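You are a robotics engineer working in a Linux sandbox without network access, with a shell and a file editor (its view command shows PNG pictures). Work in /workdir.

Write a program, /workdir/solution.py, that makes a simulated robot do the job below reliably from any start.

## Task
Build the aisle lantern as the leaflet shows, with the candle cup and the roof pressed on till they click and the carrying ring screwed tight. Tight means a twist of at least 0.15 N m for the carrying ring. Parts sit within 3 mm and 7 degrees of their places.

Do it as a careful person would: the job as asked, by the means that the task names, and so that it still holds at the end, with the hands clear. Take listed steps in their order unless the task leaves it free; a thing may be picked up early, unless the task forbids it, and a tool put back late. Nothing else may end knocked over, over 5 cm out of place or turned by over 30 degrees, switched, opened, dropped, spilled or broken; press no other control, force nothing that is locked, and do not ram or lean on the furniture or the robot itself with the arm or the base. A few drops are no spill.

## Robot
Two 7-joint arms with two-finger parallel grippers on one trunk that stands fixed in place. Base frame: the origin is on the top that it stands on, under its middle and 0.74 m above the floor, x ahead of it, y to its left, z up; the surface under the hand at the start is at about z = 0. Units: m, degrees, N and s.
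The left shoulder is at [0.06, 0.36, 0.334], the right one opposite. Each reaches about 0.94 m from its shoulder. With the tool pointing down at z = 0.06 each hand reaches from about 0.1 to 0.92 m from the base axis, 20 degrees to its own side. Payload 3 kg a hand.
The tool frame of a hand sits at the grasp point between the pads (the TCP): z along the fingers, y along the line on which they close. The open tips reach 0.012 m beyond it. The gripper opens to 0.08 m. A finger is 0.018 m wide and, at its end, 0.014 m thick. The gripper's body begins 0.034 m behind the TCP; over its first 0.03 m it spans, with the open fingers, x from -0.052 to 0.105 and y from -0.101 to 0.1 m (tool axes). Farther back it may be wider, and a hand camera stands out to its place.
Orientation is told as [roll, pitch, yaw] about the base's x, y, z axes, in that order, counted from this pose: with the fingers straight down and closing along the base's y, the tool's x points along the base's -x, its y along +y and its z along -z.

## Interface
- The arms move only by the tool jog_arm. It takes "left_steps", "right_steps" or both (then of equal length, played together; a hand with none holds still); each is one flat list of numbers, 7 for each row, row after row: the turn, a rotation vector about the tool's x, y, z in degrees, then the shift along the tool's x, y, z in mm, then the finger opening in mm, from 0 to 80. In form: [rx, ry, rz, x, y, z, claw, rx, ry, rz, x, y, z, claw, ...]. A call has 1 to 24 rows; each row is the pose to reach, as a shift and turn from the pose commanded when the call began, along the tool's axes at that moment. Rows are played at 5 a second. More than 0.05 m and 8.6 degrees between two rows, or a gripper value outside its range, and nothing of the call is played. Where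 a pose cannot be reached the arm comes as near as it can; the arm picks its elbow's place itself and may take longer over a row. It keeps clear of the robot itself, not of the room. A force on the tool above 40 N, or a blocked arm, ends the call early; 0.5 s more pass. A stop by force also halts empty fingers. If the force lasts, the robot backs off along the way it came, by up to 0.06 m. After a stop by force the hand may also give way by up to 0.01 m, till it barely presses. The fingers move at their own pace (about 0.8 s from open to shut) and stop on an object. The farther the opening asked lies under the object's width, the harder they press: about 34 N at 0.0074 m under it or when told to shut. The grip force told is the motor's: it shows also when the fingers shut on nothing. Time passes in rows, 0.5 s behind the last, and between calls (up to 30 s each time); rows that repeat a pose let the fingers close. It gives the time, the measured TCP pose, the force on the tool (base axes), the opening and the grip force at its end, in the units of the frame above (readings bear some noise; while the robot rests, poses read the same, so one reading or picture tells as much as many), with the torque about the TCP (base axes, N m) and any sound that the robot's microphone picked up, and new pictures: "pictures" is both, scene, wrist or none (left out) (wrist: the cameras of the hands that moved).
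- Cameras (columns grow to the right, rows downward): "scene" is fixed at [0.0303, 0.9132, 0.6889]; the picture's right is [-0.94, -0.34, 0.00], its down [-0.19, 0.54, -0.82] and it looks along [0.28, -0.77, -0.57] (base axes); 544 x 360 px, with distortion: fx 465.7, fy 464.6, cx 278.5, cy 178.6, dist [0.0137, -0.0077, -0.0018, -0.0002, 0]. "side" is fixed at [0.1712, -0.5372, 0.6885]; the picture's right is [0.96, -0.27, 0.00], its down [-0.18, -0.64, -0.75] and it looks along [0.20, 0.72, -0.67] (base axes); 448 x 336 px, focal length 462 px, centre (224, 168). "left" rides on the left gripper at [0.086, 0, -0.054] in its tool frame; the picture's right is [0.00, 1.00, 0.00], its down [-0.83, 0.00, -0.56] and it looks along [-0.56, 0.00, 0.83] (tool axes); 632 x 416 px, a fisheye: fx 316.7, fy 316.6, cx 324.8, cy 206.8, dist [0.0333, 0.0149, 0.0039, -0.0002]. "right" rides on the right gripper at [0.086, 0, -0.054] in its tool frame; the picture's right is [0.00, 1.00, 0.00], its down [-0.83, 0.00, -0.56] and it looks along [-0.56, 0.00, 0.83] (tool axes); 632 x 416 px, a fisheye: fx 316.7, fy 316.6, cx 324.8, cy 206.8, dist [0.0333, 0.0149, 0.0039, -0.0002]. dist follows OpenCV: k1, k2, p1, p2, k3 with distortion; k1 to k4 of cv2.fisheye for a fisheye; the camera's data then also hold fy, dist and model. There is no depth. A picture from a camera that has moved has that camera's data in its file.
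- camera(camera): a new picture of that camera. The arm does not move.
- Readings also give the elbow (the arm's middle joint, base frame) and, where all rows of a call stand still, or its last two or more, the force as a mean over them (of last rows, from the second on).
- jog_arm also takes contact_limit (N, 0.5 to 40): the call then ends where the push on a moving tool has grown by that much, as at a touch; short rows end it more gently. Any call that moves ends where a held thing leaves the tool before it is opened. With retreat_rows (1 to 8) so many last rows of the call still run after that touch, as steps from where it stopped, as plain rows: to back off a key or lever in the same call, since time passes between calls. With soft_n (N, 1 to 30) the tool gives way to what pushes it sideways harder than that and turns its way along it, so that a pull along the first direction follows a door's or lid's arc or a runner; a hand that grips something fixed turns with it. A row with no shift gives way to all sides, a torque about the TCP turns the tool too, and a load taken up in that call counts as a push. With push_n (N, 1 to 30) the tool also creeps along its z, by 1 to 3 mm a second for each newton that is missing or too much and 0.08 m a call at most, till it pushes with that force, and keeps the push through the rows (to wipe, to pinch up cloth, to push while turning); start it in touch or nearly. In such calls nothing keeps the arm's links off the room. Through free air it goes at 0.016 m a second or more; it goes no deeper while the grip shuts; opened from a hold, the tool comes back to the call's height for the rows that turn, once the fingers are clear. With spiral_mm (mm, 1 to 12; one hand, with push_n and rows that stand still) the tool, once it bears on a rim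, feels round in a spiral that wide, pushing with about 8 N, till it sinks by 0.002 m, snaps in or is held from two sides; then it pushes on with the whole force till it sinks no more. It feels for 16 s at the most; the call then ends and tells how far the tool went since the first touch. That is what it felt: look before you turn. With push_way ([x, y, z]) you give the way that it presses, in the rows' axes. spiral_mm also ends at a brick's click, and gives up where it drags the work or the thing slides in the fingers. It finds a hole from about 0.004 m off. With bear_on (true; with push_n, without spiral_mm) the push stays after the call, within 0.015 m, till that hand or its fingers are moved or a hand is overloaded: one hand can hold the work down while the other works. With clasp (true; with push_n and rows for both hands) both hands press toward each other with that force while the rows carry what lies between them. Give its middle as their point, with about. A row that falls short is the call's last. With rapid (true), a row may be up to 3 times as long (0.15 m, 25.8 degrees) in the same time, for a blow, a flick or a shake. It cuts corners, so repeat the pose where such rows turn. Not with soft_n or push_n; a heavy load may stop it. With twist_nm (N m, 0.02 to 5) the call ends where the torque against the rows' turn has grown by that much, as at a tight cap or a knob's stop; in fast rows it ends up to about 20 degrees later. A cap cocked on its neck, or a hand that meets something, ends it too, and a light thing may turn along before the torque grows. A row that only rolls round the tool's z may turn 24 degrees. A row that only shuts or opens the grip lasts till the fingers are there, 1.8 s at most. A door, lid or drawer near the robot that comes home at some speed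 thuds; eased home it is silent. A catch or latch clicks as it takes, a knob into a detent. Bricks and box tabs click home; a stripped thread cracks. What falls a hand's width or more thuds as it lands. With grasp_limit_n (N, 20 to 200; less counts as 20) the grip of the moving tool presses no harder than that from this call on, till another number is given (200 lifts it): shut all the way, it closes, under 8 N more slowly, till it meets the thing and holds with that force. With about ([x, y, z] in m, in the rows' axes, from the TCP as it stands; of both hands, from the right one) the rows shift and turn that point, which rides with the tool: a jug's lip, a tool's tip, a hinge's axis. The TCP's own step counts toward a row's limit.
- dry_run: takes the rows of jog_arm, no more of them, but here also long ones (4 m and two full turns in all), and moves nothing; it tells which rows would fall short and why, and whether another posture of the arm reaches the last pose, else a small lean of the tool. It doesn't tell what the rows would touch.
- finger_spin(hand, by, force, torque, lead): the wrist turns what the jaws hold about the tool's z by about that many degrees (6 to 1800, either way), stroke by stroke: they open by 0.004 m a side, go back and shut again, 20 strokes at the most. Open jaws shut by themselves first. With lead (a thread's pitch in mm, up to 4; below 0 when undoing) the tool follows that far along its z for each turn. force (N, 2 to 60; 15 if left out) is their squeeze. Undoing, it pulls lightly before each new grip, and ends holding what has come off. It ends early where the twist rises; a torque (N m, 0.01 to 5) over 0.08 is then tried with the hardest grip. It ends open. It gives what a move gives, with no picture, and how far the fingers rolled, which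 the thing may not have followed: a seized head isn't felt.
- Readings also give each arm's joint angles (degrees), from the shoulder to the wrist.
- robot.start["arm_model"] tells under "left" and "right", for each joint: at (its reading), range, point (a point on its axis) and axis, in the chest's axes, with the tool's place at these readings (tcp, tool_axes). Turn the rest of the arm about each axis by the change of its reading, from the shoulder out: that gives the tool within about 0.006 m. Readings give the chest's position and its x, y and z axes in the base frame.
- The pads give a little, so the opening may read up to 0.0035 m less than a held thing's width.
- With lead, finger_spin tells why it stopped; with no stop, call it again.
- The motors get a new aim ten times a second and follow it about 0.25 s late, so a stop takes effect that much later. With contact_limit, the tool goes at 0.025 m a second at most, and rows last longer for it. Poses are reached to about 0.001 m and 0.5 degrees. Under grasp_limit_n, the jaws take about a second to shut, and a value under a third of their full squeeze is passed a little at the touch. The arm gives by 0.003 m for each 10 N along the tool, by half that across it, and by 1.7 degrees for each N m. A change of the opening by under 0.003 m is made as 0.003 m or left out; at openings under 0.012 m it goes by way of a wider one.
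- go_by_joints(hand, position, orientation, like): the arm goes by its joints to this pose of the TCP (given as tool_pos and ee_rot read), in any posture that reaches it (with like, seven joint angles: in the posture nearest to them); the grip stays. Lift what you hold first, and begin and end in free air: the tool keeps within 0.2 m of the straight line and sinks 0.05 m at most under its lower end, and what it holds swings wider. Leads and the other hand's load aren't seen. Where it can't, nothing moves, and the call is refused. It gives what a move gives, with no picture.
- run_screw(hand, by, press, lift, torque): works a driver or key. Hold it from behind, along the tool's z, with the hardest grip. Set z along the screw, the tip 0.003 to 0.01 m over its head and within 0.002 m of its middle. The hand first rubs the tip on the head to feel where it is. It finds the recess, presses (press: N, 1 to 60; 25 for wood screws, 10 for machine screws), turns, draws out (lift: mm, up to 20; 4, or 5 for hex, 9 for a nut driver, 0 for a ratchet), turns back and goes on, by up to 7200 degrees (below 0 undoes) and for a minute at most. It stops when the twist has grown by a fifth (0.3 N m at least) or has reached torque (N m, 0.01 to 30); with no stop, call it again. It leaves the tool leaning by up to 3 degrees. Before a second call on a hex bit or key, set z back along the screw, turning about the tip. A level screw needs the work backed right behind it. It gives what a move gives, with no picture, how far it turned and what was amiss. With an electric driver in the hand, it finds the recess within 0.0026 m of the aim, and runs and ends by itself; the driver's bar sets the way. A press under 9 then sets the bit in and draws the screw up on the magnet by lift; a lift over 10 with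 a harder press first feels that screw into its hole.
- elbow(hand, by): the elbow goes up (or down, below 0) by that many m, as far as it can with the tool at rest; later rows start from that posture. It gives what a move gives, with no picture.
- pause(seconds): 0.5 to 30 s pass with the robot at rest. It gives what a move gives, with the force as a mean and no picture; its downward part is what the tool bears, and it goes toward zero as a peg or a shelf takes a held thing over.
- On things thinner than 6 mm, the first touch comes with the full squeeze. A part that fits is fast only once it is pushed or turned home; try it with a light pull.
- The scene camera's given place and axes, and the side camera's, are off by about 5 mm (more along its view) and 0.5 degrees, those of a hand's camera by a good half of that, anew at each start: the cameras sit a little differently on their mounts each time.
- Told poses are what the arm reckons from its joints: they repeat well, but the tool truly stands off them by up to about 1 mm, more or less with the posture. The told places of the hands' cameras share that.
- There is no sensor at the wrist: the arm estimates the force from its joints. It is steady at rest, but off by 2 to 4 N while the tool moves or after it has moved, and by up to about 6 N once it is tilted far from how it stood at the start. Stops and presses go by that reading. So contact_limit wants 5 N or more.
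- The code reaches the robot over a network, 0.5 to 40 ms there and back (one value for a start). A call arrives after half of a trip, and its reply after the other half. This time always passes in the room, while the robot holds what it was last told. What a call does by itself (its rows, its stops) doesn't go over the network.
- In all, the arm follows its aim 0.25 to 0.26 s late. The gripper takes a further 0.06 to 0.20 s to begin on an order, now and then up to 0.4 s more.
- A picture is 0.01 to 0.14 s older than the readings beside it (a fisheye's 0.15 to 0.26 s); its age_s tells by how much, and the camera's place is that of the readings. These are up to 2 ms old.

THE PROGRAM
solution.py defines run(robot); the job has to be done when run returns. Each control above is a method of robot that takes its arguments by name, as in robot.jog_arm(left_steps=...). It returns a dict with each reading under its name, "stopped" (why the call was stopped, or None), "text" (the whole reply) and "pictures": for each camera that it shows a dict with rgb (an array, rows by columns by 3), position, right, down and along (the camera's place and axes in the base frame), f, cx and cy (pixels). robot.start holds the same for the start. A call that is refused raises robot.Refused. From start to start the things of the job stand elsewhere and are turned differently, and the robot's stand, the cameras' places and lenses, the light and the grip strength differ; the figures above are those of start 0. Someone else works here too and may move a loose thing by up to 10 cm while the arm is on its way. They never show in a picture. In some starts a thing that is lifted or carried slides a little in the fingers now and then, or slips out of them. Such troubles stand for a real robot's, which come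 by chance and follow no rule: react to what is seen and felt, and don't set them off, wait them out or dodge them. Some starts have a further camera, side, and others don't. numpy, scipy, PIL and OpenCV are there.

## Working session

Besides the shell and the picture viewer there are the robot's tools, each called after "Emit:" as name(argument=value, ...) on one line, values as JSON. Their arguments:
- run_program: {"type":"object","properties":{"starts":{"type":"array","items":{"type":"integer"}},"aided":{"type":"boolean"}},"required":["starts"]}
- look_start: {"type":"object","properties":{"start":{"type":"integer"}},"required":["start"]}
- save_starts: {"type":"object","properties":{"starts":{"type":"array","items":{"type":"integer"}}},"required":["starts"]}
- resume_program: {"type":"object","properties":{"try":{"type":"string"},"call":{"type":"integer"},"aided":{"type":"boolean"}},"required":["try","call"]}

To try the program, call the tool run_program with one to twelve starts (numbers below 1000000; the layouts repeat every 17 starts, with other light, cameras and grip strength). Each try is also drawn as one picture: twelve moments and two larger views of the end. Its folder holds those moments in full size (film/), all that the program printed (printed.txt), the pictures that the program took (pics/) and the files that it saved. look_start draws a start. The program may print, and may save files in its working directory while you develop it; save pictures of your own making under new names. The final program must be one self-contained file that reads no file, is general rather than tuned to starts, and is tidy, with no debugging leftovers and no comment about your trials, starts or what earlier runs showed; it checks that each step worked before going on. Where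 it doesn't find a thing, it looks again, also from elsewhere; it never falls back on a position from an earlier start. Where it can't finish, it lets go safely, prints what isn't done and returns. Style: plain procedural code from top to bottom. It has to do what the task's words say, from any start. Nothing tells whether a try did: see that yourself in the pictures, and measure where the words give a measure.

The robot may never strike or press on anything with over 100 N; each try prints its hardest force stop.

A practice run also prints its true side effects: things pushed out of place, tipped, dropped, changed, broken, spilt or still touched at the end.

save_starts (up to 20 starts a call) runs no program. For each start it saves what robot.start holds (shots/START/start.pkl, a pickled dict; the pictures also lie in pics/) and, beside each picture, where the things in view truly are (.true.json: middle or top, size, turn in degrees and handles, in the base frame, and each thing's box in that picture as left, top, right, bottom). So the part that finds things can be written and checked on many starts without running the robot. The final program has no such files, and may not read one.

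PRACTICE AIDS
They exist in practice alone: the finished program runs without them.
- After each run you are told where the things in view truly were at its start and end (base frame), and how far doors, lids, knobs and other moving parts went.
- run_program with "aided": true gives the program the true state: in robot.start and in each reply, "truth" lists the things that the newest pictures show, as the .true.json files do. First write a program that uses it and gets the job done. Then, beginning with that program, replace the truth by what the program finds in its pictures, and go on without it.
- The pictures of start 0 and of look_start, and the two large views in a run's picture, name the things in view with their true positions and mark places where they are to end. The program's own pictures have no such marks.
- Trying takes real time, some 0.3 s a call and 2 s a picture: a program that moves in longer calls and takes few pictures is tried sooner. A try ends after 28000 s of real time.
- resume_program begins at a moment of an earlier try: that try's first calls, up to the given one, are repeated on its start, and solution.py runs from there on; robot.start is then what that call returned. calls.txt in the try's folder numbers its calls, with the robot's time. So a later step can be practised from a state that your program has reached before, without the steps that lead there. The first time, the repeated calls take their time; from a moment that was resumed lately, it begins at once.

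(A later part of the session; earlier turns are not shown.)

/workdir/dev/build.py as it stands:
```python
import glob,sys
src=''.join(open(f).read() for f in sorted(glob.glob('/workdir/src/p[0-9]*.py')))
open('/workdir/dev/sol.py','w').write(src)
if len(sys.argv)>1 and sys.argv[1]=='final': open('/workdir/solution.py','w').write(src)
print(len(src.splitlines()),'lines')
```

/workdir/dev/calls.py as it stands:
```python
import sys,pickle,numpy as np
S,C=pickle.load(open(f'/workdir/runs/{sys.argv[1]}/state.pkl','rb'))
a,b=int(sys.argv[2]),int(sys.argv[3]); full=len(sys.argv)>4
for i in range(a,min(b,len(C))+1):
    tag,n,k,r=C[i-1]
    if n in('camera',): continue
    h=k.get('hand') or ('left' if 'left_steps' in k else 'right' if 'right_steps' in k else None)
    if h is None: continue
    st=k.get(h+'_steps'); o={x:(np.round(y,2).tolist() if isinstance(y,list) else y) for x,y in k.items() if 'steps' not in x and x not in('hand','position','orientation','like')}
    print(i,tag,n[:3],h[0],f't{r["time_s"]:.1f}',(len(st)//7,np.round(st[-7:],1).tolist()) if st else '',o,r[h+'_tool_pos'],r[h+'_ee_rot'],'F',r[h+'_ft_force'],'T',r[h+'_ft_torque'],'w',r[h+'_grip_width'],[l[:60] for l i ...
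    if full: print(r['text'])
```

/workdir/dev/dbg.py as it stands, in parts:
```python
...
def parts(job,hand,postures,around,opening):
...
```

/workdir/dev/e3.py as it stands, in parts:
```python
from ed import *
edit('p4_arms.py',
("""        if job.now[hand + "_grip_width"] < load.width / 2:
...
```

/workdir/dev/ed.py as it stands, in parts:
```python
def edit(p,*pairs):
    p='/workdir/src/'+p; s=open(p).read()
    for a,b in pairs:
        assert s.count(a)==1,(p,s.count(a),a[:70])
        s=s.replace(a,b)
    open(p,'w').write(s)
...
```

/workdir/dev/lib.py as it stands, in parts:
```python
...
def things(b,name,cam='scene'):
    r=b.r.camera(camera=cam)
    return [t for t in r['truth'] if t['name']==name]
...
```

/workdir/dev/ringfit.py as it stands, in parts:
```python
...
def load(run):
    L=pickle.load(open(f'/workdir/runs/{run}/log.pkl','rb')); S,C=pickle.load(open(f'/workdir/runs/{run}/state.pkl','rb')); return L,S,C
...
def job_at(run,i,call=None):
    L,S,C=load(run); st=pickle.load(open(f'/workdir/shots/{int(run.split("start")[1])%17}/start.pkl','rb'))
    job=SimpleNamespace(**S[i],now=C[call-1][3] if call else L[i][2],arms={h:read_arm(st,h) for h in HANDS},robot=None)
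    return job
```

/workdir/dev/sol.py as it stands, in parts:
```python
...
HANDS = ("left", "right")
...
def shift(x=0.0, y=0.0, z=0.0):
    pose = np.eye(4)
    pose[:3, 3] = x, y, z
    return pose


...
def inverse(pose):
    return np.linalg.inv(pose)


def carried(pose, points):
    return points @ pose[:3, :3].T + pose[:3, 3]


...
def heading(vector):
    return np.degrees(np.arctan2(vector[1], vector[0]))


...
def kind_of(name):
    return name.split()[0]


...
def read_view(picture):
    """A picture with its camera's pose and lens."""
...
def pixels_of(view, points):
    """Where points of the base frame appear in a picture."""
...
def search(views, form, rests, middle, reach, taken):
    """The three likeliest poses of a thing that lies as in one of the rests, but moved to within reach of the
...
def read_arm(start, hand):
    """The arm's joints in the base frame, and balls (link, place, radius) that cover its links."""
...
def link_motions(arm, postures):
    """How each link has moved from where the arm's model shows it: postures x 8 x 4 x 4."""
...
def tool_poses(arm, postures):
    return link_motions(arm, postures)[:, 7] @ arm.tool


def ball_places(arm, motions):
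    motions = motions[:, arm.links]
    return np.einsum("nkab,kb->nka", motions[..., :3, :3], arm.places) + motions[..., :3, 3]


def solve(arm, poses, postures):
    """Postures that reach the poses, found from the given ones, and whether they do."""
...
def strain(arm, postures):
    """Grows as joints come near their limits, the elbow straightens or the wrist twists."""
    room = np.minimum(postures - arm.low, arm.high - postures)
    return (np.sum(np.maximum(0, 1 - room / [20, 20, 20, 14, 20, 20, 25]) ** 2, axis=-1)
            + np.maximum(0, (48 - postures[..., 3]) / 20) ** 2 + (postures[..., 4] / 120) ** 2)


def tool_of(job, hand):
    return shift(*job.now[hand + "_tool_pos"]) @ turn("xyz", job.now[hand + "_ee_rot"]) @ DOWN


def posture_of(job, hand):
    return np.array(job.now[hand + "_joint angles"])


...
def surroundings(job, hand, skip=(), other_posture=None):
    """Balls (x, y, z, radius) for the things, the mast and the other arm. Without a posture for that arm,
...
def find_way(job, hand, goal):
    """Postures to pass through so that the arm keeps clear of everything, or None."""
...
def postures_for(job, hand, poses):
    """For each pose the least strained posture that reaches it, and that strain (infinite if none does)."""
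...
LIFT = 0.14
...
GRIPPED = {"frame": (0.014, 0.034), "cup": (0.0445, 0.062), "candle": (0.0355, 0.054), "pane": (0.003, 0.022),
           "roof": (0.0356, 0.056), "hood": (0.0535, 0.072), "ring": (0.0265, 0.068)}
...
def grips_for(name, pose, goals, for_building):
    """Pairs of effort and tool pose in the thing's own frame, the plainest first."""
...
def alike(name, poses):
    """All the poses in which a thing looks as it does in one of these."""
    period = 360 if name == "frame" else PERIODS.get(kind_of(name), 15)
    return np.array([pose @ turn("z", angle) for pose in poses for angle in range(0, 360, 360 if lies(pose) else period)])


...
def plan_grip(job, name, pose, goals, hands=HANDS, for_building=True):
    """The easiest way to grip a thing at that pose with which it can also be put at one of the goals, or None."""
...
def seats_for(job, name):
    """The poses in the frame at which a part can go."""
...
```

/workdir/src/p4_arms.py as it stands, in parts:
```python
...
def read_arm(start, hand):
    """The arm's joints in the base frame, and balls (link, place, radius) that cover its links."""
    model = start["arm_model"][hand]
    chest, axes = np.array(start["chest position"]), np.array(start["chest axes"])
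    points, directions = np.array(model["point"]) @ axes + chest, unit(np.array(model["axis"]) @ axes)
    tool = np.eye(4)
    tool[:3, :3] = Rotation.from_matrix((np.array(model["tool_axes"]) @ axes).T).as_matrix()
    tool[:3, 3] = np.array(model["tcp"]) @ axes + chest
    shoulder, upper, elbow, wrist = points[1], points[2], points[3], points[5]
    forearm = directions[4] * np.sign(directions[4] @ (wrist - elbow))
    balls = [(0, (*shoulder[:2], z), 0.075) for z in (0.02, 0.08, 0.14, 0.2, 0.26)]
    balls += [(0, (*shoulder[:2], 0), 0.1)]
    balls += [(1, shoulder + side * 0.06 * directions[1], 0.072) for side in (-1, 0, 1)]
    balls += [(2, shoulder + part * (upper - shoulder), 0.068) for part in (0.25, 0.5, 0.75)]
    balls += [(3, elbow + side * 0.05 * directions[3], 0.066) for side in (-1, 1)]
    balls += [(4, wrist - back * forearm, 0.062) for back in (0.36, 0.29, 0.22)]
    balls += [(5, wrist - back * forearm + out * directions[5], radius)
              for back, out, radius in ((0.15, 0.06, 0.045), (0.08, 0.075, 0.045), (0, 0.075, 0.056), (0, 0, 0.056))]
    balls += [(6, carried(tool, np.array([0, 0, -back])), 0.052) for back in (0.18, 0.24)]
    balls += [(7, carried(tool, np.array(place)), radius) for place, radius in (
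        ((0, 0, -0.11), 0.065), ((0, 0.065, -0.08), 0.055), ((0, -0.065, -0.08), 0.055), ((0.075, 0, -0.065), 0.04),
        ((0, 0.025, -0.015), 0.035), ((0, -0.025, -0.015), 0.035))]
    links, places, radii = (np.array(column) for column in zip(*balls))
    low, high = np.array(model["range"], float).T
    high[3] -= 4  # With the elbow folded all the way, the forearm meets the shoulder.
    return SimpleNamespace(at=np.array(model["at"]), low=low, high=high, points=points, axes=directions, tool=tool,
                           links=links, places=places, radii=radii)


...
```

```bash
cd /workdir/dev; python3 - <<'E'
import pickle,numpy as np
S,C=pickle.load(open('/workdir/runs/027_start81/state.pkl','rb'))
for i in range(60,83):
    tag,n,k,r=C[i-1]
    if n in ('camera','pause'): continue
    h=k.get('hand') or ('left' if 'left_steps' in k else 'right')
    print(i,tag,n[:3],h[0],r['time_s'],r[h+'_tool_pos'],r[h+'_ee_rot'],r[h+'_joint angles'],np.round(k.get('like',[])).tolist(),(r['stopped'] or '')[:80])
s=S[max(S)]
print({k:np.round(v[:3,3],3).tolist() for k,v in s['things'].items()})
E
```

```text
61 cup jog r 119.4 [0.2628, 0.1116, 0.0558] [0.2, -0.5, 60.6] [64.2, 24.3, 2.2, 134.1, -1.9, 21.2, 7.4] [] 
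62 cup jog r 120.3 [0.2628, 0.1116, 0.0558] [0.2, -0.5, 60.6] [64.2, 24.3, 2.2, 134.0, -2.0, 21.2, 7.5] [] 
63 cup jog r 121.9 [0.2627, 0.1114, 0.0557] [0.2, -0.6, 60.5] [64.3, 24.2, 2.2, 134.2, -2.0, 21.0, 7.6] [] 
64 cup jog r 124.2 [0.2628, 0.1116, 0.1944] [0.2, 0.0, 60.5] [62.5, 5.7, 4.2, 133.9, -0.4, 40.4, 6.4] [] 
65 take candle jog l 125.8 [0.2596, 0.3064, 0.8276] [0.2, -0.1, 74.5] [11.2, -14.6, 2.0, 44.4, 0.8, 150.4, 88.4] [] 
66 take candle go_ r 128.1 [0.2934, 0.1046, 0.5658] [-0.5, 0.0, 57.0] [57.6, -4.5, 5.6, 89.2, 0.0, 95.3, 6.1] [61.0, -5.0, 2.0, 89.0, -0.0, 95.0, 6.0] 
67 take candle go_ r 130.2 [0.1632, -0.1817, 0.8282] [0.3, -0.2, 53.7] [52.2, -15.0, 3.6, 44.8, 2.4, 150.0, 4.1] [60.0, -15.0, 0.0, 45.0, 0.0, 150.0, 6.0] 
68 take candle go_ l 133.4 [0.3578, 0.4467, 0.7624] [8.3, -2.7, 88.9] [-20.6, -11.4, 6.3, 59.5, -5.5, 139.1, 70.7] [-20.0, -12.0, 6.0, 60.0, -6.0, 139.0, 71.0] 
69 take candle go_ l 135.8 [0.327, 0.6447, 0.6703] [18.1, -2.4, 100.8] [-50.5, -8.6, 9.3, 75.1, -12.2, 127.4, 53.5] [-52.0, -9.0, 11.0, 75.0, -12.0, 127.0, 53.0] 
70  jog l 136.5 [0.327, 0.6447, 0.6703] [18.1, -2.4, 100.8] [-50.5, -8.6, 9.3, 75.1, -12.2, 127.4, 53.5] [] 
71  jog r 137.3 [0.1635, -0.1809, 0.8276] [0.2, 0.0, 53.7] [52.3, -14.8, 3.6, 44.5, 2.3, 150.2, 4.1] [] 
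72 take candle jog l 138.9 [0.327, 0.6447, 0.6703] [18.1, -2.4, 100.8] [-50.5, -8.6, 9.3, 75.1, -12.2, 127.4, 53.5] [] 
73 take candle go_ l 142.7 [0.3452, 0.6792, 0.2057] [-21.4, 42.1, -27.5] [-89.6, 22.1, 55.6, 121.3, -36.3, 93.5, -34.2] [-93.0, 24.0, 59.0, 121.0, -38.0, 95.0, -33.0] 
74  jog l 143.5 [0.3453, 0.6792, 0.2057] [-21.4, 42.1, -27.5] [-89.6, 22.1, 55.6, 121.3, -36.3, 93.5, -34.2] [] 
75  jog l 145.4 [0.3449, 0.6796, 0.3102] [-21.4, 42.0, -27.5] [-92.3, 8.3, 57.9, 117.0, -28.0, 101.0, -45.8] [] 
76  jog r 146.2 [0.1632, -0.1812, 0.8276] [0.2, 0.0, 53.7] [52.2, -14.9, 3.6, 44.7, 2.3, 150.2, 4.2] [] 
77 take candle jog l 147.6 [0.345, 0.6795, 0.3101] [-21.4, 42.1, -27.5] [-92.2, 8.3, 57.9, 117.0, -28.1, 101.0, -45.7] [] 
78 take candle go_ l 149.8 [0.3299, 0.5749, 0.1469] [-35.6, -6.5, -101.3] [-113.7, 31.7, 83.5, 142.0, -45.1, 81.0, -98.1] [-114.0, 33.0, 84.0, 142.0, -46.0, 82.0, -98.0] 
79  jog l 150.6 [0.3299, 0.5748, 0.1468] [-35.6, -6.5, -101.3] [-113.7, 31.7, 83.5, 142.0, -45.1, 81.0, -98.1] [] 
80  jog l 153.1 [0.3298, 0.5752, 0.3103] [-35.5, -6.5, -101.4] [-135.0, 37.1, 115.6, 133.9, -36.8, 104.6, -102.7] [] 
81  jog r 153.9 [0.1632, -0.1812, 0.8276] [0.2, 0.0, 53.7] [52.2, -14.9, 3.6, 44.7, 2.3, 150.2, 4.2] [] 
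82 take candle jog l 155.2 [0.3299, 0.5752, 0.3101] [-35.6, -6.5, -101.4] [-135.0, 37.1, 115.6, 133.9, -36.8, 104.6, -102.7] [] 
{'leaflet': [0.608, 0.492, 0.0], 'frame': [0.262, 0.111, 0.0], 'roof': [0.233, 0.462, 0.0], 'block': [0.37, -0.087, 0.0], 'hood': [0.346, 0.209, 0.0], 'cup': [0.451, 0.266, 0.0], 'ring': [0.246, -0.093, 0.015], 'candle': [0.357, 0.428, -0.0], 'pane 1': [0.397, -0.154, 0.008], 'pane 2': [0.379, -0.11, 0.008], 'pane 3': [0.362, -0.065, 0.008], 'pane 4': [0.344, -0.02, 0.008]}
```

```bash
cd /workdir/dev; cat ringfit.py | head -40; cat way.py; cat ed.py
```

```text
import sys,pickle,numpy as np,cv2
import sol,truth
from sol import *
def load(run):
    L=pickle.load(open(f'/workdir/runs/{run}/log.pkl','rb')); S,C=pickle.load(open(f'/workdir/runs/{run}/state.pkl','rb')); return L,S,C
def view_of(L,S,i):
    tag,h,r=L[i]; st=S[i]
    job=SimpleNamespace(**st,now=r); v=read_view(r['pictures'][h]); v.hand=h; v.tool=tool_of(job,h); v.camera=v.tool@st['mounts'][h]
    v.blockers=[(hand_shape(r[h+'_grip_width']),v.tool)]; v.rgb=r['pictures'][h]['rgb']
    return job,v
def draw(v,items,crop,scale):
    im=cv2.resize(v.rgb[crop[1]:crop[3],crop[0]:crop[2],::-1],None,fx=scale,fy=scale,interpolation=cv2.INTER_CUBIC)
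    for form,pose in items:
        p=pixels_of(v,carried(pose,form.edges[seen_edges(v,form,pose,v.blockers),:3]))
        for x,y in (p-crop[:2]+0.5)*scale: cv2.circle(im,(int(x),int(y)),1,(0,255,0),-1)
    return im
if __name__=='__main__':
    ims=[]
    for run,i in (('024_start19',73),('024_start22',66),('024_start31',58)):
        L,S,C=load(run); job,v=view_of(L,S,i); pose=v.tool@job.held[v.hand].in_tool
        c=pixels_of(v,carried(pose,np.array([0,0,0.022]))).astype(int); crop=np.r_[c-[55,70],c+[55,70]]
        ims.append(np.vstack([draw(v,[],crop,4),draw(v,[(SHAPES['ring'],pose)],crop,4)]))
    cv2.imwrite('/workdir/view/s.png',np.hstack(ims))
def job_at(run,i,call=None):
    L,S,C=load(run); st=pickle.load(open(f'/workdir/shots/{int(run.split("start")[1])%17}/start.pkl','rb'))
    job=SimpleNamespace(**S[i],now=C[call-1][3] if call else L[i][2],arms={h:read_arm(st,h) for h in HANDS},robot=None)
    return job
import kin,sol,sys,inspect
from kin import *
from dbg import parts
patch()
fw=sol.find_way
def f(job,hand,goal):
    r=fw(job,hand,goal)
    if r is None:
        ends=np.array([posture_of(job,hand),goal]); around=surroundings(job,hand,other_posture=posture_of(job,OTHER[hand]))
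        print([x.function for x in inspect.stack()[2:6]],hand,list(job.held)); print(np.round(ends),np.round(tool_poses(job.arms[hand],ends)[:,:3,3],2),'other',np.round(posture_of(job,OTHER[hand])))
        print([(round(g,3),t) for g,t in parts(job,hand,np.linspace(*ends,7),around,job.now[hand+'_grip_width'])])
    return r
sol.find_way=f
for s in eval(sys.argv[1]): go(*s) if isinstance(s,tuple) else go(s)
def edit(p,*pairs):
    p='/workdir/src/'+p; s=open(p).read()
    for a,b in pairs:
        assert s.count(a)==1,(p,s.count(a),a[:70])
        s=s.replace(a,b)
    open(p,'w').write(s)
def cut(p,start,end,new):
    p='/workdir/src/'+p; s=open(p).read(); i=s.index(start); j=s.index(end,i) if end else len(s)
    open(p,'w').write(s[:i]+new+s[j:])
```

```bash
cd /workdir/dev; export OMP_NUM_THREADS=1; cat dbg.py; cat > t81.py <<'E'
from ringfit import *
from dbg import parts
np.set_printoptions(suppress=True,precision=3,linewidth=200)
L,S,C=load('027_start81')
for call in (67,72,77,82):
    job=job_at('027_start81',max(S),call)
    job.held={}; job.lantern=['frame','cup']; job.things['cup']=job.things['frame']@shift(z=0.018)
    job.aim={h:tool_of(job,h) for h in HANDS}
    if call==67: failed={h:[] for h in HANDS}
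    job.failed=failed
    goals=[job.things['frame']@s for s in seats_for(job,'candle')]
    plan=plan_grip(job,'candle',job.things['candle'],goals)
    print(call,plan.hand,round(plan.cost,2),np.round(plan.postures[0]),np.round(plan.postures[-1]))
    way=find_way(job,'left',plan.postures[0]); print(np.round(way))
    failed['left'].append(plan.postures[0])
    first=posture_of(job,'left')
    for p in way:
        count = int(np.max(np.abs(p - first) / [45, 45, 60, 60, 90, 90, 360])) + 1
        P=np.linspace(first,p,count+1); print(np.c_[np.round(P),tool_poses(job.arms['left'],P)[:,:3,3]]); first=p
print(job.arms['left'].low,job.arms['left'].high)
E
python3 t81.py
```

```text
from feas import *
def parts(job,hand,postures,around,opening):
    arm=job.arms[hand]; half=opening/2
    fingers = [(-0.01, 0.01, side * half, side * (half + width), back, front) for side in (-1, 1)
               for width, back, front in ((0.015, -0.007, 0.012), (0.021, -0.015, -0.007), (0.028, -0.034, -0.015))]
    boxes = np.vstack([HAND_BOXES, fingers]).reshape(-1, 3, 2)
    middles, halves = boxes.mean(axis=2), np.abs(np.diff(boxes, axis=2)[:, :, 0]) / 2
    signs = np.array(list(itertools.product((-1, 1), repeat=3)))
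    corners = (middles[:, None] + halves[:, None] * signs).reshape(-1, 3)
    motions = link_motions(arm, postures)
    outer, inner = (arm.links >= 3) & (arm.links <= 6), arm.links <= 2
    out=[]
    for tool, balls in zip(motions[:, 7] @ arm.tool, ball_places(arm, motions)):
        own = np.column_stack([balls[inner], arm.radii[inner]])
        points = np.vstack([around, own])
        local = (points[:, :3] - tool[:3, 3]) @ tool[:3, :3]
        g=np.linalg.norm(np.maximum(np.abs(local[:, None] - middles) - halves, 0),axis=2)-points[:,3:]
        i,j=np.unravel_index(np.argmin(g),g.shape)
        c=cdist(balls[outer], around[:, :3]) - around[:, 3] - arm.radii[outer, None]
        a,b=np.unravel_index(np.argmin(c),c.shape)
        placed=carried(tool,corners)
        opts=[(g[i,j],f'box{j} {np.round(points[i],2)}'),(c[a,b],f'link{arm.links[outer][a]} {np.round(around[b],2)}'),
          (np.min(cdist(balls[arm.links == 6], own[:, :3]) - own[:, 3] - arm.radii[arm.links == 6, None]),'own'),(np.min(balls[outer, 2] - arm.radii[outer]),'armtable'),(np.min(placed[:8 * len(HAND_BOXES), 2]),'handtable')]
        out.append(min(opts))
    return out
def why(job,name,LIFT=0.14):
    for (effort,grip),hand in itertools.product(grips_for(name,False),HANDS):
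        tools=alike(name,[job.things[name]])@grip
        q,c=postures_for(job,hand,tools); paths=[q]
        for part in (0.5,1):
            q,r=solve(job.arms[hand],shift(z=part*LIFT)@tools,q); c=np.where(r,np.maximum(c,strain(job.arms[hand],q)),np.inf); paths.append(q)
        around=surroundings(job,hand,[name]); res=[]
        for i in np.flatnonzero(c<4):
            p=parts(job,hand,np.array(paths)[:,i],around,GRIPPED[kind_of(name)][1])
            res.append((min(p)[0],c[i],heading(tools[i][:3,0]),p))
        if res:
            b=max(res,key=lambda r:r[0]); print(hand[0],f'lean {180-lean(tools[0]):.0f} gap {b[0]:.3f} c {b[1]:.1f} camdir {b[2]:.0f}',[f'{g:.3f} {t}' for g,t in b[3]])
        else: print(hand[0],f'lean {180-lean(tools[0]):.0f} unreachable')
if __name__=='__main__':
    s=int(sys.argv[1]); job=job_of(s)
    for n in sys.argv[3:]: job.things.pop(n)
    why(job,sys.argv[2])
67 left 2.84 [-135.   57.  109.  167.  -63.   62.   61.] [-32.  12.   6. 166. -48.   2.  52.]
[[ -52.   -9.   11.   75.  -12.  127.   53.]
 [-135.   57.  109.  167.  -63.   62.   61.]]
[[ 11.    -15.      2.     44.      1.    150.     88.      0.26    0.306   0.828]
 [-20.    -12.      6.     60.     -6.    139.     71.      0.358   0.446   0.762]
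 [-52.     -9.     11.     75.    -12.    127.     53.      0.327   0.645   0.67 ]]
[[ -52.      -9.      11.      75.     -12.     127.      53.       0.327    0.645    0.67 ]
 [ -94.      24.      60.     121.     -38.      95.      57.       0.345    0.68     0.207]
 [-135.      57.     109.     167.     -63.      62.      61.       0.357    0.428    0.176]]
72 left 2.84 [-135.   57.  109.  167.  -63.   62. -119.] [ -31.   12.    6.  167.  -47.    2. -128.]
[[-135.   57.  109.  167.  -63.   62. -119.]]
[[ -50.      -9.       9.      75.     -12.     127.      54.       0.326    0.644    0.67 ]
 [ -93.      24.      59.     121.     -38.      95.     -33.       0.345    0.68     0.206]
 [-135.      57.     109.     167.     -63.      62.    -119.       0.357    0.428    0.176]]
77 left 2.79 [-135.   57.  109.  167.  -63.   62. -149.] [ -31.   12.    6.  167.  -47.    2. -158.]
[[-135.   57.  109.  167.  -63.   62. -149.]]
[[ -92.       8.      58.     117.     -28.     101.     -46.       0.345    0.68     0.31 ]
 [-114.      33.      84.     142.     -46.      82.     -98.       0.33     0.575    0.147]
 [-135.      57.     109.     167.     -63.      62.    -149.       0.357    0.428    0.176]]
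82 left 2.78 [-135.   57.  109.  167.  -63.   62. -179.] [ -29.   12.    4.  167.  -44.    1. -191.]
[[-135.   57.  109.  167.  -63.   62. -179.]]
[[-135.      37.     116.     134.     -37.     105.    -103.       0.33     0.575    0.31 ]
 [-135.      57.     109.     167.     -63.      62.    -179.       0.357    0.428    0.176]]
[-164.  -99. -164.    6. -164.  -33. -209.] [164.  99. 164. 170. 164. 179. 119.]
```

```bash
cd /workdir/dev; export OMP_NUM_THREADS=1; python3 kin.py "[13]"; cat > t81.py <<'E'
from ringfit import *
from dbg import parts
np.set_printoptions(suppress=True,precision=3,linewidth=200)
L,S,C=load('027_start81')
job=job_at('027_start81',max(S),64)
job.held={}; job.lantern=['frame','cup']; job.things['cup']=job.things['frame']@shift(z=0.018)
job.aim={h:tool_of(job,h) for h in HANDS}
job.failed={h:[] for h in HANDS}
goals=[job.things['frame']@s for s in seats_for(job,'candle')]
def why(job,name,hand,grip):
    tools=alike(name,[job.things[name]])@grip
    q,c=postures_for(job,hand,tools); paths=[q]
    for part in (0.5,1):
        q,r=solve(job.arms[hand],shift(z=part*LIFT)@tools,q); c=np.where(r,np.maximum(c,strain(job.arms[hand],q)),np.inf); paths.append(q)
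    around=surroundings(job,hand,[name]); res=[]
    for i in np.flatnonzero(c<4)[::2]:
        p=parts(job,hand,np.array(paths)[:,i],around,GRIPPED[kind_of(name)][1])
        print(hand,round(heading(tools[i][:3,0])),round(c[i],2),np.round(paths[0][i]),[f'{g:.3f} {t}' for g,t in p][::2])
for h in HANDS: why(job,'candle',h,grips_for('candle',job.things['candle'],goals,True)[0][1])
E
python3 t81.py; cat ../runs/027_start81/trace.txt | head -8; python3 -c "
import pickle,numpy as np
l=pickle.load(open('layouts.pkl','rb'))[13]
print({k:np.round(v[:2,3],3).tolist() for k,v in l.items()})"
```

```text
13  fr:r-0.1/-0 cu:r0.6/-0 ca:l0.9/15 > ca:r0.7/-0 pa:r0.9/-0 pa:r0.9/-0 pa:r0.9/-0 pa:r0.9/15 ro:l1.9/42 > ro:r0.1/-0 ho:r1.0/15 ri:l0.3/-0 (19s)
left 180 0.94 [-32.  12.   6. 167. -48.   2.  22.] ['0.007 box3 [0.25 0.45 0.07 0.  ]', '0.092 box3 [0.1  0.4  0.33 0.07]']
left -150 0.94 [-32.  12.   6. 166. -48.   2.  52.] ['0.032 box9 [0.3  0.45 0.01 0.  ]', '0.098 box3 [0.1  0.4  0.33 0.07]']
left -120 0.94 [-32.  12.   6. 166. -48.   2.  82.] ['0.006 box0 [0.25 0.46 0.07 0.  ]', '0.090 box1 [0.1  0.4  0.33 0.07]']
left -90 0.93 [ 58.  23. -51. 162.  80.  18.  20.] ['0.005 box0 [0.25 0.45 0.07 0.  ]', '-0.003 link3 [-0.01  0.    0.43  0.03]']
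left -60 0.93 [ 58.  23. -51. 162.  80.  18.  50.] ['0.016 box9 [0.31 0.41 0.01 0.  ]', '-0.003 link3 [-0.01  0.    0.43  0.03]']
left -30 0.94 [ -29.   12.    4.  167.  -44.    1. -191.] ['0.030 box9 [0.31 0.41 0.01 0.  ]', '0.085 box5 [0.1  0.4  0.33 0.07]']
left 0 0.94 [ -31.   12.    6.  167.  -47.    2. -158.] ['0.045 box9 [0.31 0.41 0.01 0.  ]', '0.111 box5 [0.1  0.4  0.33 0.07]']
left 30 0.94 [ -31.   12.    6.  167.  -47.    2. -128.] ['0.032 box6 [0.3  0.45 0.01 0.  ]', '0.093 box5 [0.1  0.4  0.33 0.07]']
left 60 0.94 [-31.  12.   6. 167. -47.   2. -98.] ['0.006 box0 [0.25 0.46 0.07 0.  ]', '0.085 box5 [0.1  0.4  0.33 0.07]']
left 90 0.94 [-31.  12.   6. 167. -47.   2. -68.] ['0.005 box0 [0.25 0.45 0.07 0.  ]', '0.084 box1 [0.1  0.4  0.33 0.07]']
left 120 0.94 [-31.  12.   6. 167. -48.   2. -38.] ['0.016 box6 [0.31 0.41 0.01 0.  ]', '0.082 box1 [0.1  0.4  0.33 0.07]']
left 150 0.94 [-32.  12.   6. 167. -48.   2.  -8.] ['0.010 box3 [0.25 0.47 0.07 0.  ]', '0.109 box3 [0.1  0.4  0.33 0.07]']
  #8 look r frame moved 3.2 err(0.1,-0.5,-0.5;0)
  #9 look r frame moved 83.2 err(0.8,-2.4,-0.5;1)
take frame right cost -0.1 lean 0 -> False 0.0337 t 79.4
slid frame
  #10 look r cup moved 0.7 err(0.4,-0.2,0.0;0)
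  #11 look r cup moved 0.4 err(0.5,0.1,0.0;0)
take cup right cost 0.6 lean 0 -> True 0.0442 t 95.6
  #12 look r frame moved 4.0 err(0.1,-0.3,-0.5;-0) | cup err(-0.1,-0.1,0.8;0)
{'frame': [0.181, 0.104], 'candle': [0.358, 0.43], 'hood': [0.346, 0.211], 'cup': [0.45, 0.266], 'roof': [0.235, 0.466], 'ring': [0.244, -0.094], 'leaflet': [0.611, 0.491], 'block': [0.37, -0.087], 'pane 1': [0.344, -0.021], 'pane 2': [0.36, -0.063], 'pane 3': [0.379, -0.111], 'pane 4': [0.395, -0.152]}
```

```bash
cd /workdir/dev; grep -n -B6 -A6 "no way" ../runs/027_start70/trace.txt | cut -c1-200; grep -n -B4 -A3 "no way" ../runs/026_start53/trace.txt | cut -c1-200; grep -c "no way" ../runs/*/trace.txt | grep -v ":0"; python3 calls.py 027_start70 88 98 | cut -c1-250; head -30 ../runs/027_start70/trace.txt | cut -c1-160
```

```text
74-take hood left cost 1.1 lean 15 -> True 0.0516 t 433.5
75-  #51 look l roof moved 0.5 err(0.4,-0.3,0.0;-0) | hood err(0.0,0.6,-0.1;0)
76-  #52 look l roof moved 0.5 err(0.9,-0.2,0.0;-0) | hood err(0.4,0.3,-0.0;0)
77-hood down 0.0002 [0.4, 0.4, 4.2] False
78-  #53 look l roof moved 0.3 err(0.7,-0.4,0.0;-0) | hood err(0.8,-0.4,0.2;0)
79-hood seated [ 0.1 -0.   0.2] [-0.3 -0.3  0.1]
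80:ring: the left arm has no way there: it found no way there; nothing moved
81-  #54 look r ring moved 1.8 err(-0.6,0.4,-1.6;0)
82-  #55 look r ring moved 1.0 err(0.2,-0.1,-1.6;0)
83-take ring right cost 4.2 lean 30 -> True 0.0255 t 558.0
84-put down
85-  [posture off] left [ 48.  -1.   2. 134.  11.  50.  66.] [-14.  -0.  14.  -0.   0.   0.  -0.]
86-  #58 look l ring moved 16.9 err(1.4,-2.5,-2.3;0)
11-put down
12-  #18 look r cup moved 2.0 err(-22.9,-1.4,21.0;0)
13-  #19 look r cup moved 2.2 err(-21.3,-1.7,21.0;0)
14-take cup right cost 1.2 lean 14 -> True 0.0437 t 216.7
15:cup: the right arm has no way there: it found no way there; nothing moved
16-put down
17-cup: the cup cannot be set in with this grip
18-  #23 look r cup moved 2.6 err(1.2,-1.3,-0.0;0)
../runs/025_start36/trace.txt:2
../runs/025_start37/trace.txt:2
../runs/025_start42/trace.txt:2
../runs/025_start43/trace.txt:2
../runs/025_start49/trace.txt:2
../runs/025_start54/trace.txt:2
../runs/026_start53/trace.txt:1
../runs/027_start70/trace.txt:1
../runs/027_start81/trace.txt:10
88 take frame jog r t170.7 (4, [-0.0, -0.0, -0.4, -0.6, 0.3, 97.0, 34.0]) {'contact_limit': 10} [0.324, 0.0599, 0.1666] [0.1, 0.2, 6.3] F [-0.6, -0.8, -0.4] T [0.1, 0.01, 0.01] w 0.0342 [] 
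91 take frame jog r t174.8 (3, [-0.0, -0.0, -0.0, 0.5, -0.2, 43.0, 34.0]) {'contact_limit': 8} [0.3238, 0.0601, 0.1235] [0.1, 0.3, 6.3] F [-0.6, -0.8, 0.6] T [0.13, 0.03, 0.03] w 0.0342 [] 
92 take frame jog r t175.9 (1, [0.0, 0.0, 0.0, 0.0, 0.0, 0.0, 0.0]) {'grasp_limit_n': 200} [0.3238, 0.0603, 0.1236] [0.0, 0.2, 6.2] F [-0.7, 0.3, 0.5] T [0.15, -0.02, -0.04] w 0.0141 [] 
93  jog r t176.9 (2, [0.0, -0.0, 0.0, 0.0, 0.0, -2.0, 0.0]) {} [0.3238, 0.0602, 0.1236] [0.0, 0.2, 6.2] F [0.1, 1.3, -5.8] T [-0.01, -0.22, -0.17] w 0.0141 [] 
94  jog r t177.8 (5, [0.0, 0.0, 0.4, -123.9, -25.8, 0.0, 0.0]) {'contact_limit': 15} [0.3262, 0.0591, 0.1237] [0.0, 0.4, 6.7] F [-1.0, -5.2, 1.9] T [0.1, 0.03, 0.16] w 0.0141 [] stopped in row 1 (right hand): the force on the tool passed 
95  jog r t178.8 (2, [-0.0, -0.4, 0.0, 0.9, 0.0, -0.3, 0.0]) {'contact_limit': 8} [0.3262, 0.0591, 0.1238] [0.0, 0.2, 6.7] F [2.8, -3.3, 0.3] T [0.11, 0.13, 0.05] w 0.0141 [] 
96  jog r t180.3 (1, [0.0, 0.0, 0.0, 0.0, 0.0, 0.0, 34.0]) {} [0.3262, 0.0591, 0.1237] [0.0, 0.2, 6.7] F [-1.3, 0.5, 0.4] T [0.01, -0.11, -0.09] w 0.0339 [] 
97  jog r t182.7 (9, [0.0, -0.0, 0.0, 0.0, 0.0, -140.0, 34.0]) {} [0.3241, 0.0597, 0.264] [0.0, 0.2, 6.7] F [-0.7, -1.4, 0.6] T [0.17, 0.02, -0.03] w 0.0339 [] 
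  #8 look r cup moved 1.7 err(0.0,-0.3,0.0;0)
  #9 look r cup moved 0.3 err(0.3,-0.2,0.0;0)
take cup right cost 0.5 lean 0 -> True 0.045 t 85.4
  #10 look r frame moved 2.5 err(-0.2,0.3,-0.5;0) | cup err(0.1,0.1,0.2;0)
  #11 look r frame moved 0.6 err(-0.5,0.2,-0.5;1) | cup err(-0.4,-0.1,-0.1;0)
cup down 0.0015 [-0.5, -1.1, 0.6] False
  #12 look r frame moved 0.8 err(-0.6,0.4,-0.5;0) | cup err(-0.3,0.1,-0.6;0)
cup seated [ 0.3 -0.3  1.4] [0.1 0.  0.2]
  [55 t109 cup] ['heard: snap']
pressed 22 True 0.0179 [-2.2, -9.9, 22.4]
  #13 look r candle moved 0.8 err(-0.0,-0.3,0.0;0)
  #14 look r candle moved 0.2 err(-0.2,-0.2,0.0;0)
take candle right cost 1.2 lean 0 -> True 0.0351 t 132.2
  #15 look r frame moved 0.4 err(-0.2,0.4,-0.5;0) | candle err(0.5,0.7,0.3;0)
  #16 look r frame moved 0.3 err(-0.4,0.4,-0.5;0) | candle err(-0.8,0.1,0.5;0)
candle down 0.001 [-0.2, -0.1, 1.1] False
  #17 look r frame moved 0.8 err(-0.4,0.4,-0.5;-0) | candle err(-0.5,-0.1,0.1;0)
candle seated [0.4 0.1 1.1] [ 0.3 -0.1  0.3]
  #18 look r frame moved 0.8 err(-0.2,0.4,-0.5;0)
  #19 look r frame moved 0.6 err(-0.8,0.2,-0.5;0)
take frame right cost 0.0 lean 0 -> True 0.0141 t 175.9
  [94 t178 ] ['stopped in row 1 (right hand): the force on the tool passed its limit at 40 N (the reading']
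  #20 look r frame moved 1.6 err(0.0,-0.2,-0.5;-0)
slid frame
  #21 look r frame moved 0.3 err(0.0,-0.2,-0.5;0)
  #22 look r frame moved 0.3 err(0.0,-0.5,-0.5;0)
take frame right cost -0.0 lean 0 -> True 0.0141 t 197.5
  #23 look r frame moved 2.1 err(0.6,-0.4,-0.5;0)
slid frame
  #24 look r block moved 0.3 err(-0.2,0.0,0.0;-0)
```

```bash
cd /workdir/dev; python3 calls.py 027_start70 94 94 full | cut -c1-600 | head -8; cat > t70.py <<'E'
import pickle,numpy as np,sys
run=sys.argv[1]
S,C=pickle.load(open(f'/workdir/runs/{run}/state.pkl','rb'))
for i in range(int(sys.argv[2]),int(sys.argv[3])):
    tag,n,k,r=C[i-1]
    if n in ('camera','pause'): continue
    h=k.get('hand') or ('left' if 'left_steps' in k else 'right')
    print(i,tag,n[:3],h[0],r['time_s'],r[h+'_tool_pos'],r[h+'_ee_rot'],np.round(r[h+'_joint angles']).astype(int).tolist(),np.round(k.get('like',[])).astype(int).tolist(),(r['stopped'] or '')[:80])
E
python3 - <<'E'
import pickle,numpy as np
for run in('027_start70','026_start53'):
    S,C=pickle.load(open(f'/workdir/runs/{run}/state.pkl','rb'))
    print([ (i+1,c[0]) for i,c in enumerate(C) if c[1]=='jog_arm' and c[0]=='' and i and C[i-1][1]=='go_by_joints'])
E
python3 t70.py 027_start80 228 240
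```

```text
94  jog r t177.8 (5, [0.0, 0.0, 0.4, -123.9, -25.8, 0.0, 0.0]) {'contact_limit': 15} [0.3262, 0.0591, 0.1237] [0.0, 0.4, 6.7] F [-1.0, -5.2, 1.9] T [0.1, 0.03, 0.16] w 0.0141 [] stopped in row 1 (right hand): the force on the tool passed 
time_s: 177.8
left_tool_pos: [0.2387, 0.2569, 0.8273]
left_ee_rot: [-0.1, 0.2, 56.9]
left_ft_force: [0.0, -2.6, 0.7]
left_ft_torque: [0.15, -0.09, -0.01]
left_grip_width: 0.0801
left_grasp_force: 0.1
[(269, '')]
[]
228 roof jog r 415.1 [0.332, 0.1335, 0.2724] [-0.2, 0.2, 80.8] [59, 6, 3, 120, -1, 54, -19] [] 
229 take hood jog l 418.4 [0.2061, 0.2143, 0.8277] [-0.1, 0.3, 172.7] [46, -15, 0, 45, -1, 150, -142] [] 
230 take hood go_ r 421.1 [0.4787, -0.0227, 0.503] [-0.7, 10.4, 53.5] [46, 4, -6, 87, -3, 99, -14] [47, 4, -7, 87, -3, 99, -14] 
231 take hood go_ r 423.0 [0.1633, -0.1808, 0.8277] [-0.2, 0.1, 79.1] [57, -15, 2, 44, 0, 150, -20] [60, -15, 0, 45, 0, 150, -19] 
232 take hood go_ l 425.7 [0.494, 0.077, 0.5371] [0.2, 0.4, -101.2] [32, -6, 1, 96, 0, 91, -68] [33, -6, 0, 96, 0, 90, -68] 
233 take hood go_ l 428.2 [0.4814, 0.199, 0.1539] [0.1, 0.1, -14.9] [23, 2, -2, 147, 0, 31, 6] [21, 2, 0, 147, 0, 31, 6] 
236 take hood jog l 434.1 [0.4804, 0.1995, 0.0561] [0.1, 0.2, -15.0] [23, 18, -2, 146, 1, 16, 5] [] 
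239 take hood jog l 436.8 [0.486, 0.2007, 0.0462] [0.1, -0.5, -14.6] [22, 20, -2, 145, 1, 14, 5] [] stopped in row 2 (left hand): the arm was blocked (forearm on something outside)
```

```bash
cd /workdir/dev; ls ../runs/027_start80 ../runs/027_start80/film; python3 - <<'E'
from ringfit import *
from dbg import parts
np.set_printoptions(suppress=True,precision=3,linewidth=200)
L,S,C=load('027_start80')
print(C[238][3]['stopped'])
for call in (239,263,287):
    job=job_at('027_start80',max(S),call)
    print({k:np.round(v[:3,3],3).tolist() for k,v in job.things.items()} if call==239 else '',job.wall)
    q=posture_of(job,'left')[None]; arm=job.arms['left']
    print(q,job.now['left_elbow'],job.now['left_tool_pos'])
    B=ball_places(arm,link_motions(arm,q))[0]; around=surroundings(job,'left',['hood'],posture_of(job,'right'))
    D=cdist(B,around[:,:3])-around[:,3]-arm.radii[:,None]
    for b,l,r,d in zip(B,arm.links,arm.radii,D):
        if 3<=l<=6 and call==239: print(l,b,r,round(d.min(),3),around[d.argmin()])
E
```

```text
../runs/027_start80:
calls.txt
film
film.png
log.pkl
pics
printed.txt
solution.py
state.pkl
trace.txt

../runs/027_start80/film:
00_0s.png
01_27s.png
02_74s.png
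03_98s.png
04_129s.png
05_169s.png
06_223s.png
07_281s.png
08_348s.png
09_434s.png
10_539s.png
11_656s.png
stopped in row 2 (left hand): the arm was blocked (forearm on something outside); the commanded pose is now the measured one
{'leaflet': [0.65, 0.334, -0.0], 'frame': [0.332, 0.133, 0.0], 'roof': [0.332, 0.133, 0.135], 'block': [0.303, -0.064, 0.0], 'hood': [0.481, 0.199, 0.0], 'cup': [0.332, 0.133, 0.018], 'ring': [0.121, 0.131, 0.016], 'candle': [0.332, 0.133, 0.051], 'pane 1': [0.383, 0.125, 0.018], 'pane 2': [0.324, 0.082, 0.018], 'pane 3': [0.34, 0.184, 0.018], 'pane 4': [0.281, 0.142, 0.018]} [1.    0.009 0.    0.769]
[[ 22.3  20.2  -1.5 144.9   1.4  14.5   5. ]] [0.233, 0.2909, 0.6021] [0.486, 0.2007, 0.0462]
3 [0.216 0.245 0.602] 0.066 0.239 [-0.01   0.     0.61   0.028]
3 [0.251 0.338 0.603] 0.066 0.333 [-0.01   0.     0.61   0.028]
4 [0.314 0.261 0.6  ] 0.062 0.326 [-0.01   0.     0.61   0.028]
4 [0.331 0.255 0.533] 0.062 0.266 [0.332 0.137 0.226 0.   ]
4 [0.348 0.249 0.465] 0.062 0.202 [0.332 0.137 0.226 0.   ]
5 [0.385 0.3   0.398] 0.045 0.197 [0.332 0.137 0.226 0.   ]
5 [0.407 0.308 0.33 ] 0.045 0.167 [0.346 0.149 0.203 0.   ]
5 [0.426 0.301 0.253] 0.056 0.103 [0.4   0.186 0.146 0.   ]
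5 [0.401 0.231 0.253] 0.056 0.054 [0.38  0.168 0.164 0.   ]
6 [0.484 0.201 0.226] 0.052 0.063 [0.403 0.184 0.148 0.   ]
6 [0.484 0.201 0.286] 0.052 0.109 [0.4   0.182 0.15  0.   ]
 [1.    0.009 0.    0.769]
[[ 20.1  20.3   0.4 145.    0.   14.1   6. ]] [0.2348, 0.2948, 0.602] [0.4852, 0.2001, 0.0451]
 [1.    0.009 0.    0.769]
[[ 21.8  20.4  -1.1 144.9   1.   13.9   5.4]] [0.2351, 0.2918, 0.6019] [0.4871, 0.2008, 0.0454]
```

View /workdir/runs/027_start80/film/09_434s.png

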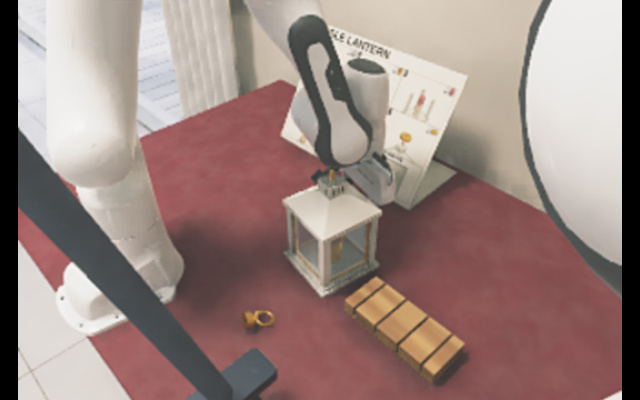

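```bash
cd /workdir/dev; cat > t_balls.py <<'E'
from ringfit import *
ims=[]
for s in (0,):
    st=pickle.load(open(f'/workdir/shots/{s}/start.pkl','rb'))
    for cam in ('scene','side'):
        v=read_view(st['pictures'][cam]); im=cv2.resize(st['pictures'][cam]['rgb'][:,:,::-1],None,fx=1.6,fy=1.6)
        for h in HANDS:
            arm=read_arm(st,h); print(h,np.round(arm.axes,2).tolist())
            for p,l,r in zip(arm.places,arm.links,arm.radii):
                if l in(4,5,6):
                    c=pixels_of(v,p[None])[0]*1.6; d=carried(inverse(v.camera),p)[2]
                    if d>0.05 and np.abs(c).max()<3000: cv2.circle(im,(int(c[0]),int(c[1])),int(r/d*v.focal[0]*1.6),{4:(255,0,0),5:(0,200,0),6:(0,0,255)}[l],1)
        ims.append(im[:537])
cv2.imwrite('/workdir/view/s.png',np.hstack(ims))
E
python3 t_balls.py
```

```text
left [[0.0, 0.0, -1.0], [-0.3, 0.95, 0.0], [0.33, 0.11, -0.94], [-0.3, 0.95, -0.0], [-0.79, -0.25, 0.55], [-0.3, 0.95, 0.0], [0.0, 0.0, 1.0]]
right [[0.0, 0.0, 1.0], [-0.53, 0.85, 0.0], [0.16, 0.1, 0.98], [-0.6, 0.8, 0.02], [0.67, 0.51, -0.53], [-0.61, 0.8, 0.0], [-0.0, 0.0, -1.0]]
left [[0.0, 0.0, -1.0], [-0.3, 0.95, 0.0], [0.33, 0.11, -0.94], [-0.3, 0.95, -0.0], [-0.79, -0.25, 0.55], [-0.3, 0.95, 0.0], [0.0, 0.0, 1.0]]
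right [[0.0, 0.0, 1.0], [-0.53, 0.85, 0.0], [0.16, 0.1, 0.98], [-0.6, 0.8, 0.02], [0.67, 0.51, -0.53], [-0.61, 0.8, 0.0], [-0.0, 0.0, -1.0]]
```

View /workdir/view/s.png

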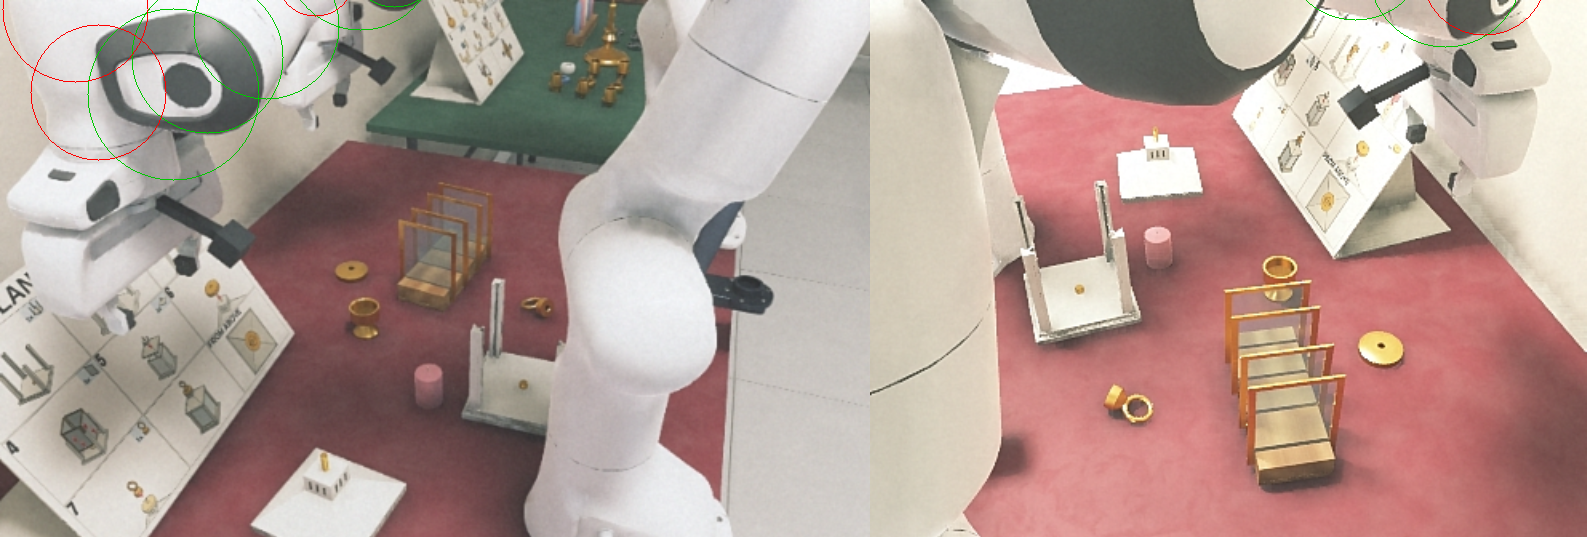

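View /workdir/runs/027_start80/film/07_281s.png

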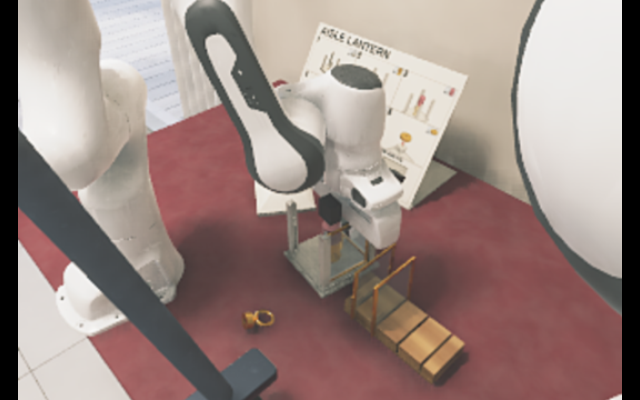

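```bash
cd /workdir/dev; python3 - <<'E'
import pickle,numpy as np,cv2,glob,re
out=[]
for run in ('027_start70','027_start81','027_start74'):
    S,C=pickle.load(open(f'/workdir/runs/{run}/state.pkl','rb'))
    for f in sorted(glob.glob(f'/workdir/runs/{run}/film/*.png')):
        t=int(re.search(r'_(\d+)s',f).group(1))
        r=min((c[3] for c in C if 'time_s' in c[3] and 'right_tool_pos' in c[3]),key=lambda r:abs(r['time_s']-t))
        if r['right_tool_pos'][2]<0.2 and r['left_tool_pos'][2]>0.7 and len(out)<4 and (not out or out[-1][0]!=run or len(out)>2): out.append((run,cv2.imread(f))); print(f,r['right_tool_pos'])
cv2.imwrite('/workdir/view/s.png',np.hstack([cv2.resize(i,(560,350)) for _,i in out[:3]]))
E
```

```text
/workdir/runs/027_start70/film/02_80s.png [0.444, 0.1682, 0.0729]
/workdir/runs/027_start81/film/07_116s.png [0.2626, 0.1114, 0.0569]
/workdir/runs/027_start74/film/02_81s.png [0.1982, 0.1466, 0.1243]
/workdir/runs/027_start74/film/03_104s.png [0.4589, 0.057, 0.0727]
```

View /workdir/view/s.png

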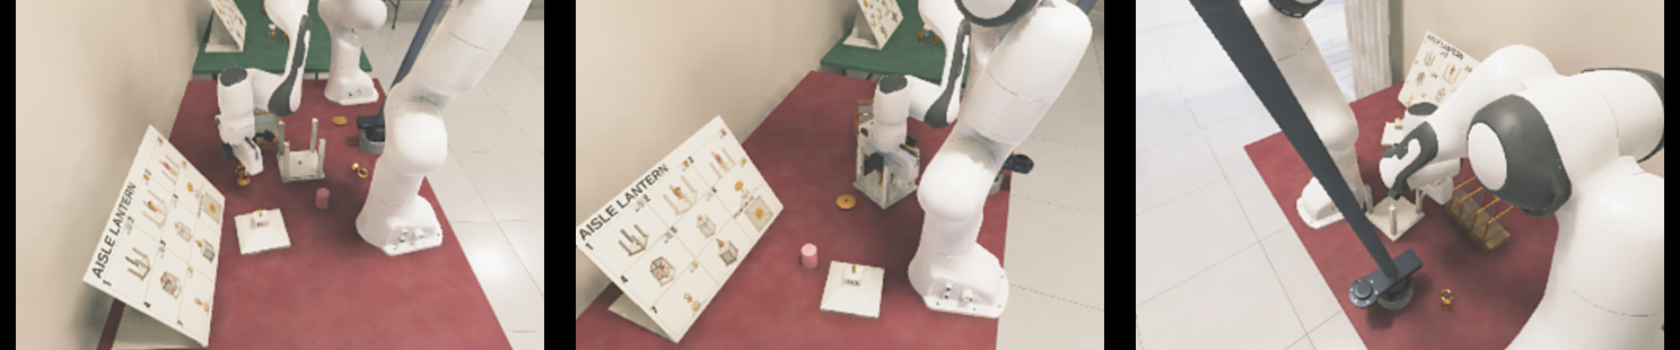

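```bash
cd /workdir/dev; export OMP_NUM_THREADS=1; python3 - <<'E'
from ed import *
edit('p4_arms.py',('''    forearm = directions[4] * np.sign(directions[4] @ (wrist - elbow))
''','''    forearm = directions[4] * np.sign(directions[4] @ (wrist - elbow))
    bulge = directions[5] * np.sign(directions[0, 2])  # One arm is the mirror image of the other.
'''),('wrist - back * forearm + out * directions[5], radius','wrist - back * forearm + out * bulge, radius'))
E
python3 build.py; python3 - <<'E'
from ringfit import *
from dbg import parts
np.set_printoptions(suppress=True,precision=3,linewidth=200)
L,S,C=load('027_start80')
for call in (236,239,263,287):
    job=job_at('027_start80',max(S),call)
    q=posture_of(job,'left')[None]; arm=job.arms['left']
    B=ball_places(arm,link_motions(arm,q))[0]; around=surroundings(job,'left',['hood'],posture_of(job,'right'))
    D=cdist(B,around[:,:3])-around[:,3]-arm.radii[:,None]
    for b,l,r,d in zip(B,arm.links,arm.radii,D):
        if 3<=l<=6 and d.min()<0.03: print(call,l,b,r,round(d.min(),3),around[d.argmin()])
E
```

```text
1944 lines
236 5 [0.373 0.158 0.264] 0.056 0.002 [0.336 0.133 0.226 0.   ]
239 5 [0.376 0.16  0.252] 0.056 -0.001 [0.336 0.133 0.226 0.   ]
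263 5 [0.375 0.162 0.252] 0.056 -0.001 [0.336 0.133 0.226 0.   ]
287 5 [0.376 0.161 0.251] 0.056 -0.002 [0.336 0.133 0.226 0.   ]
```

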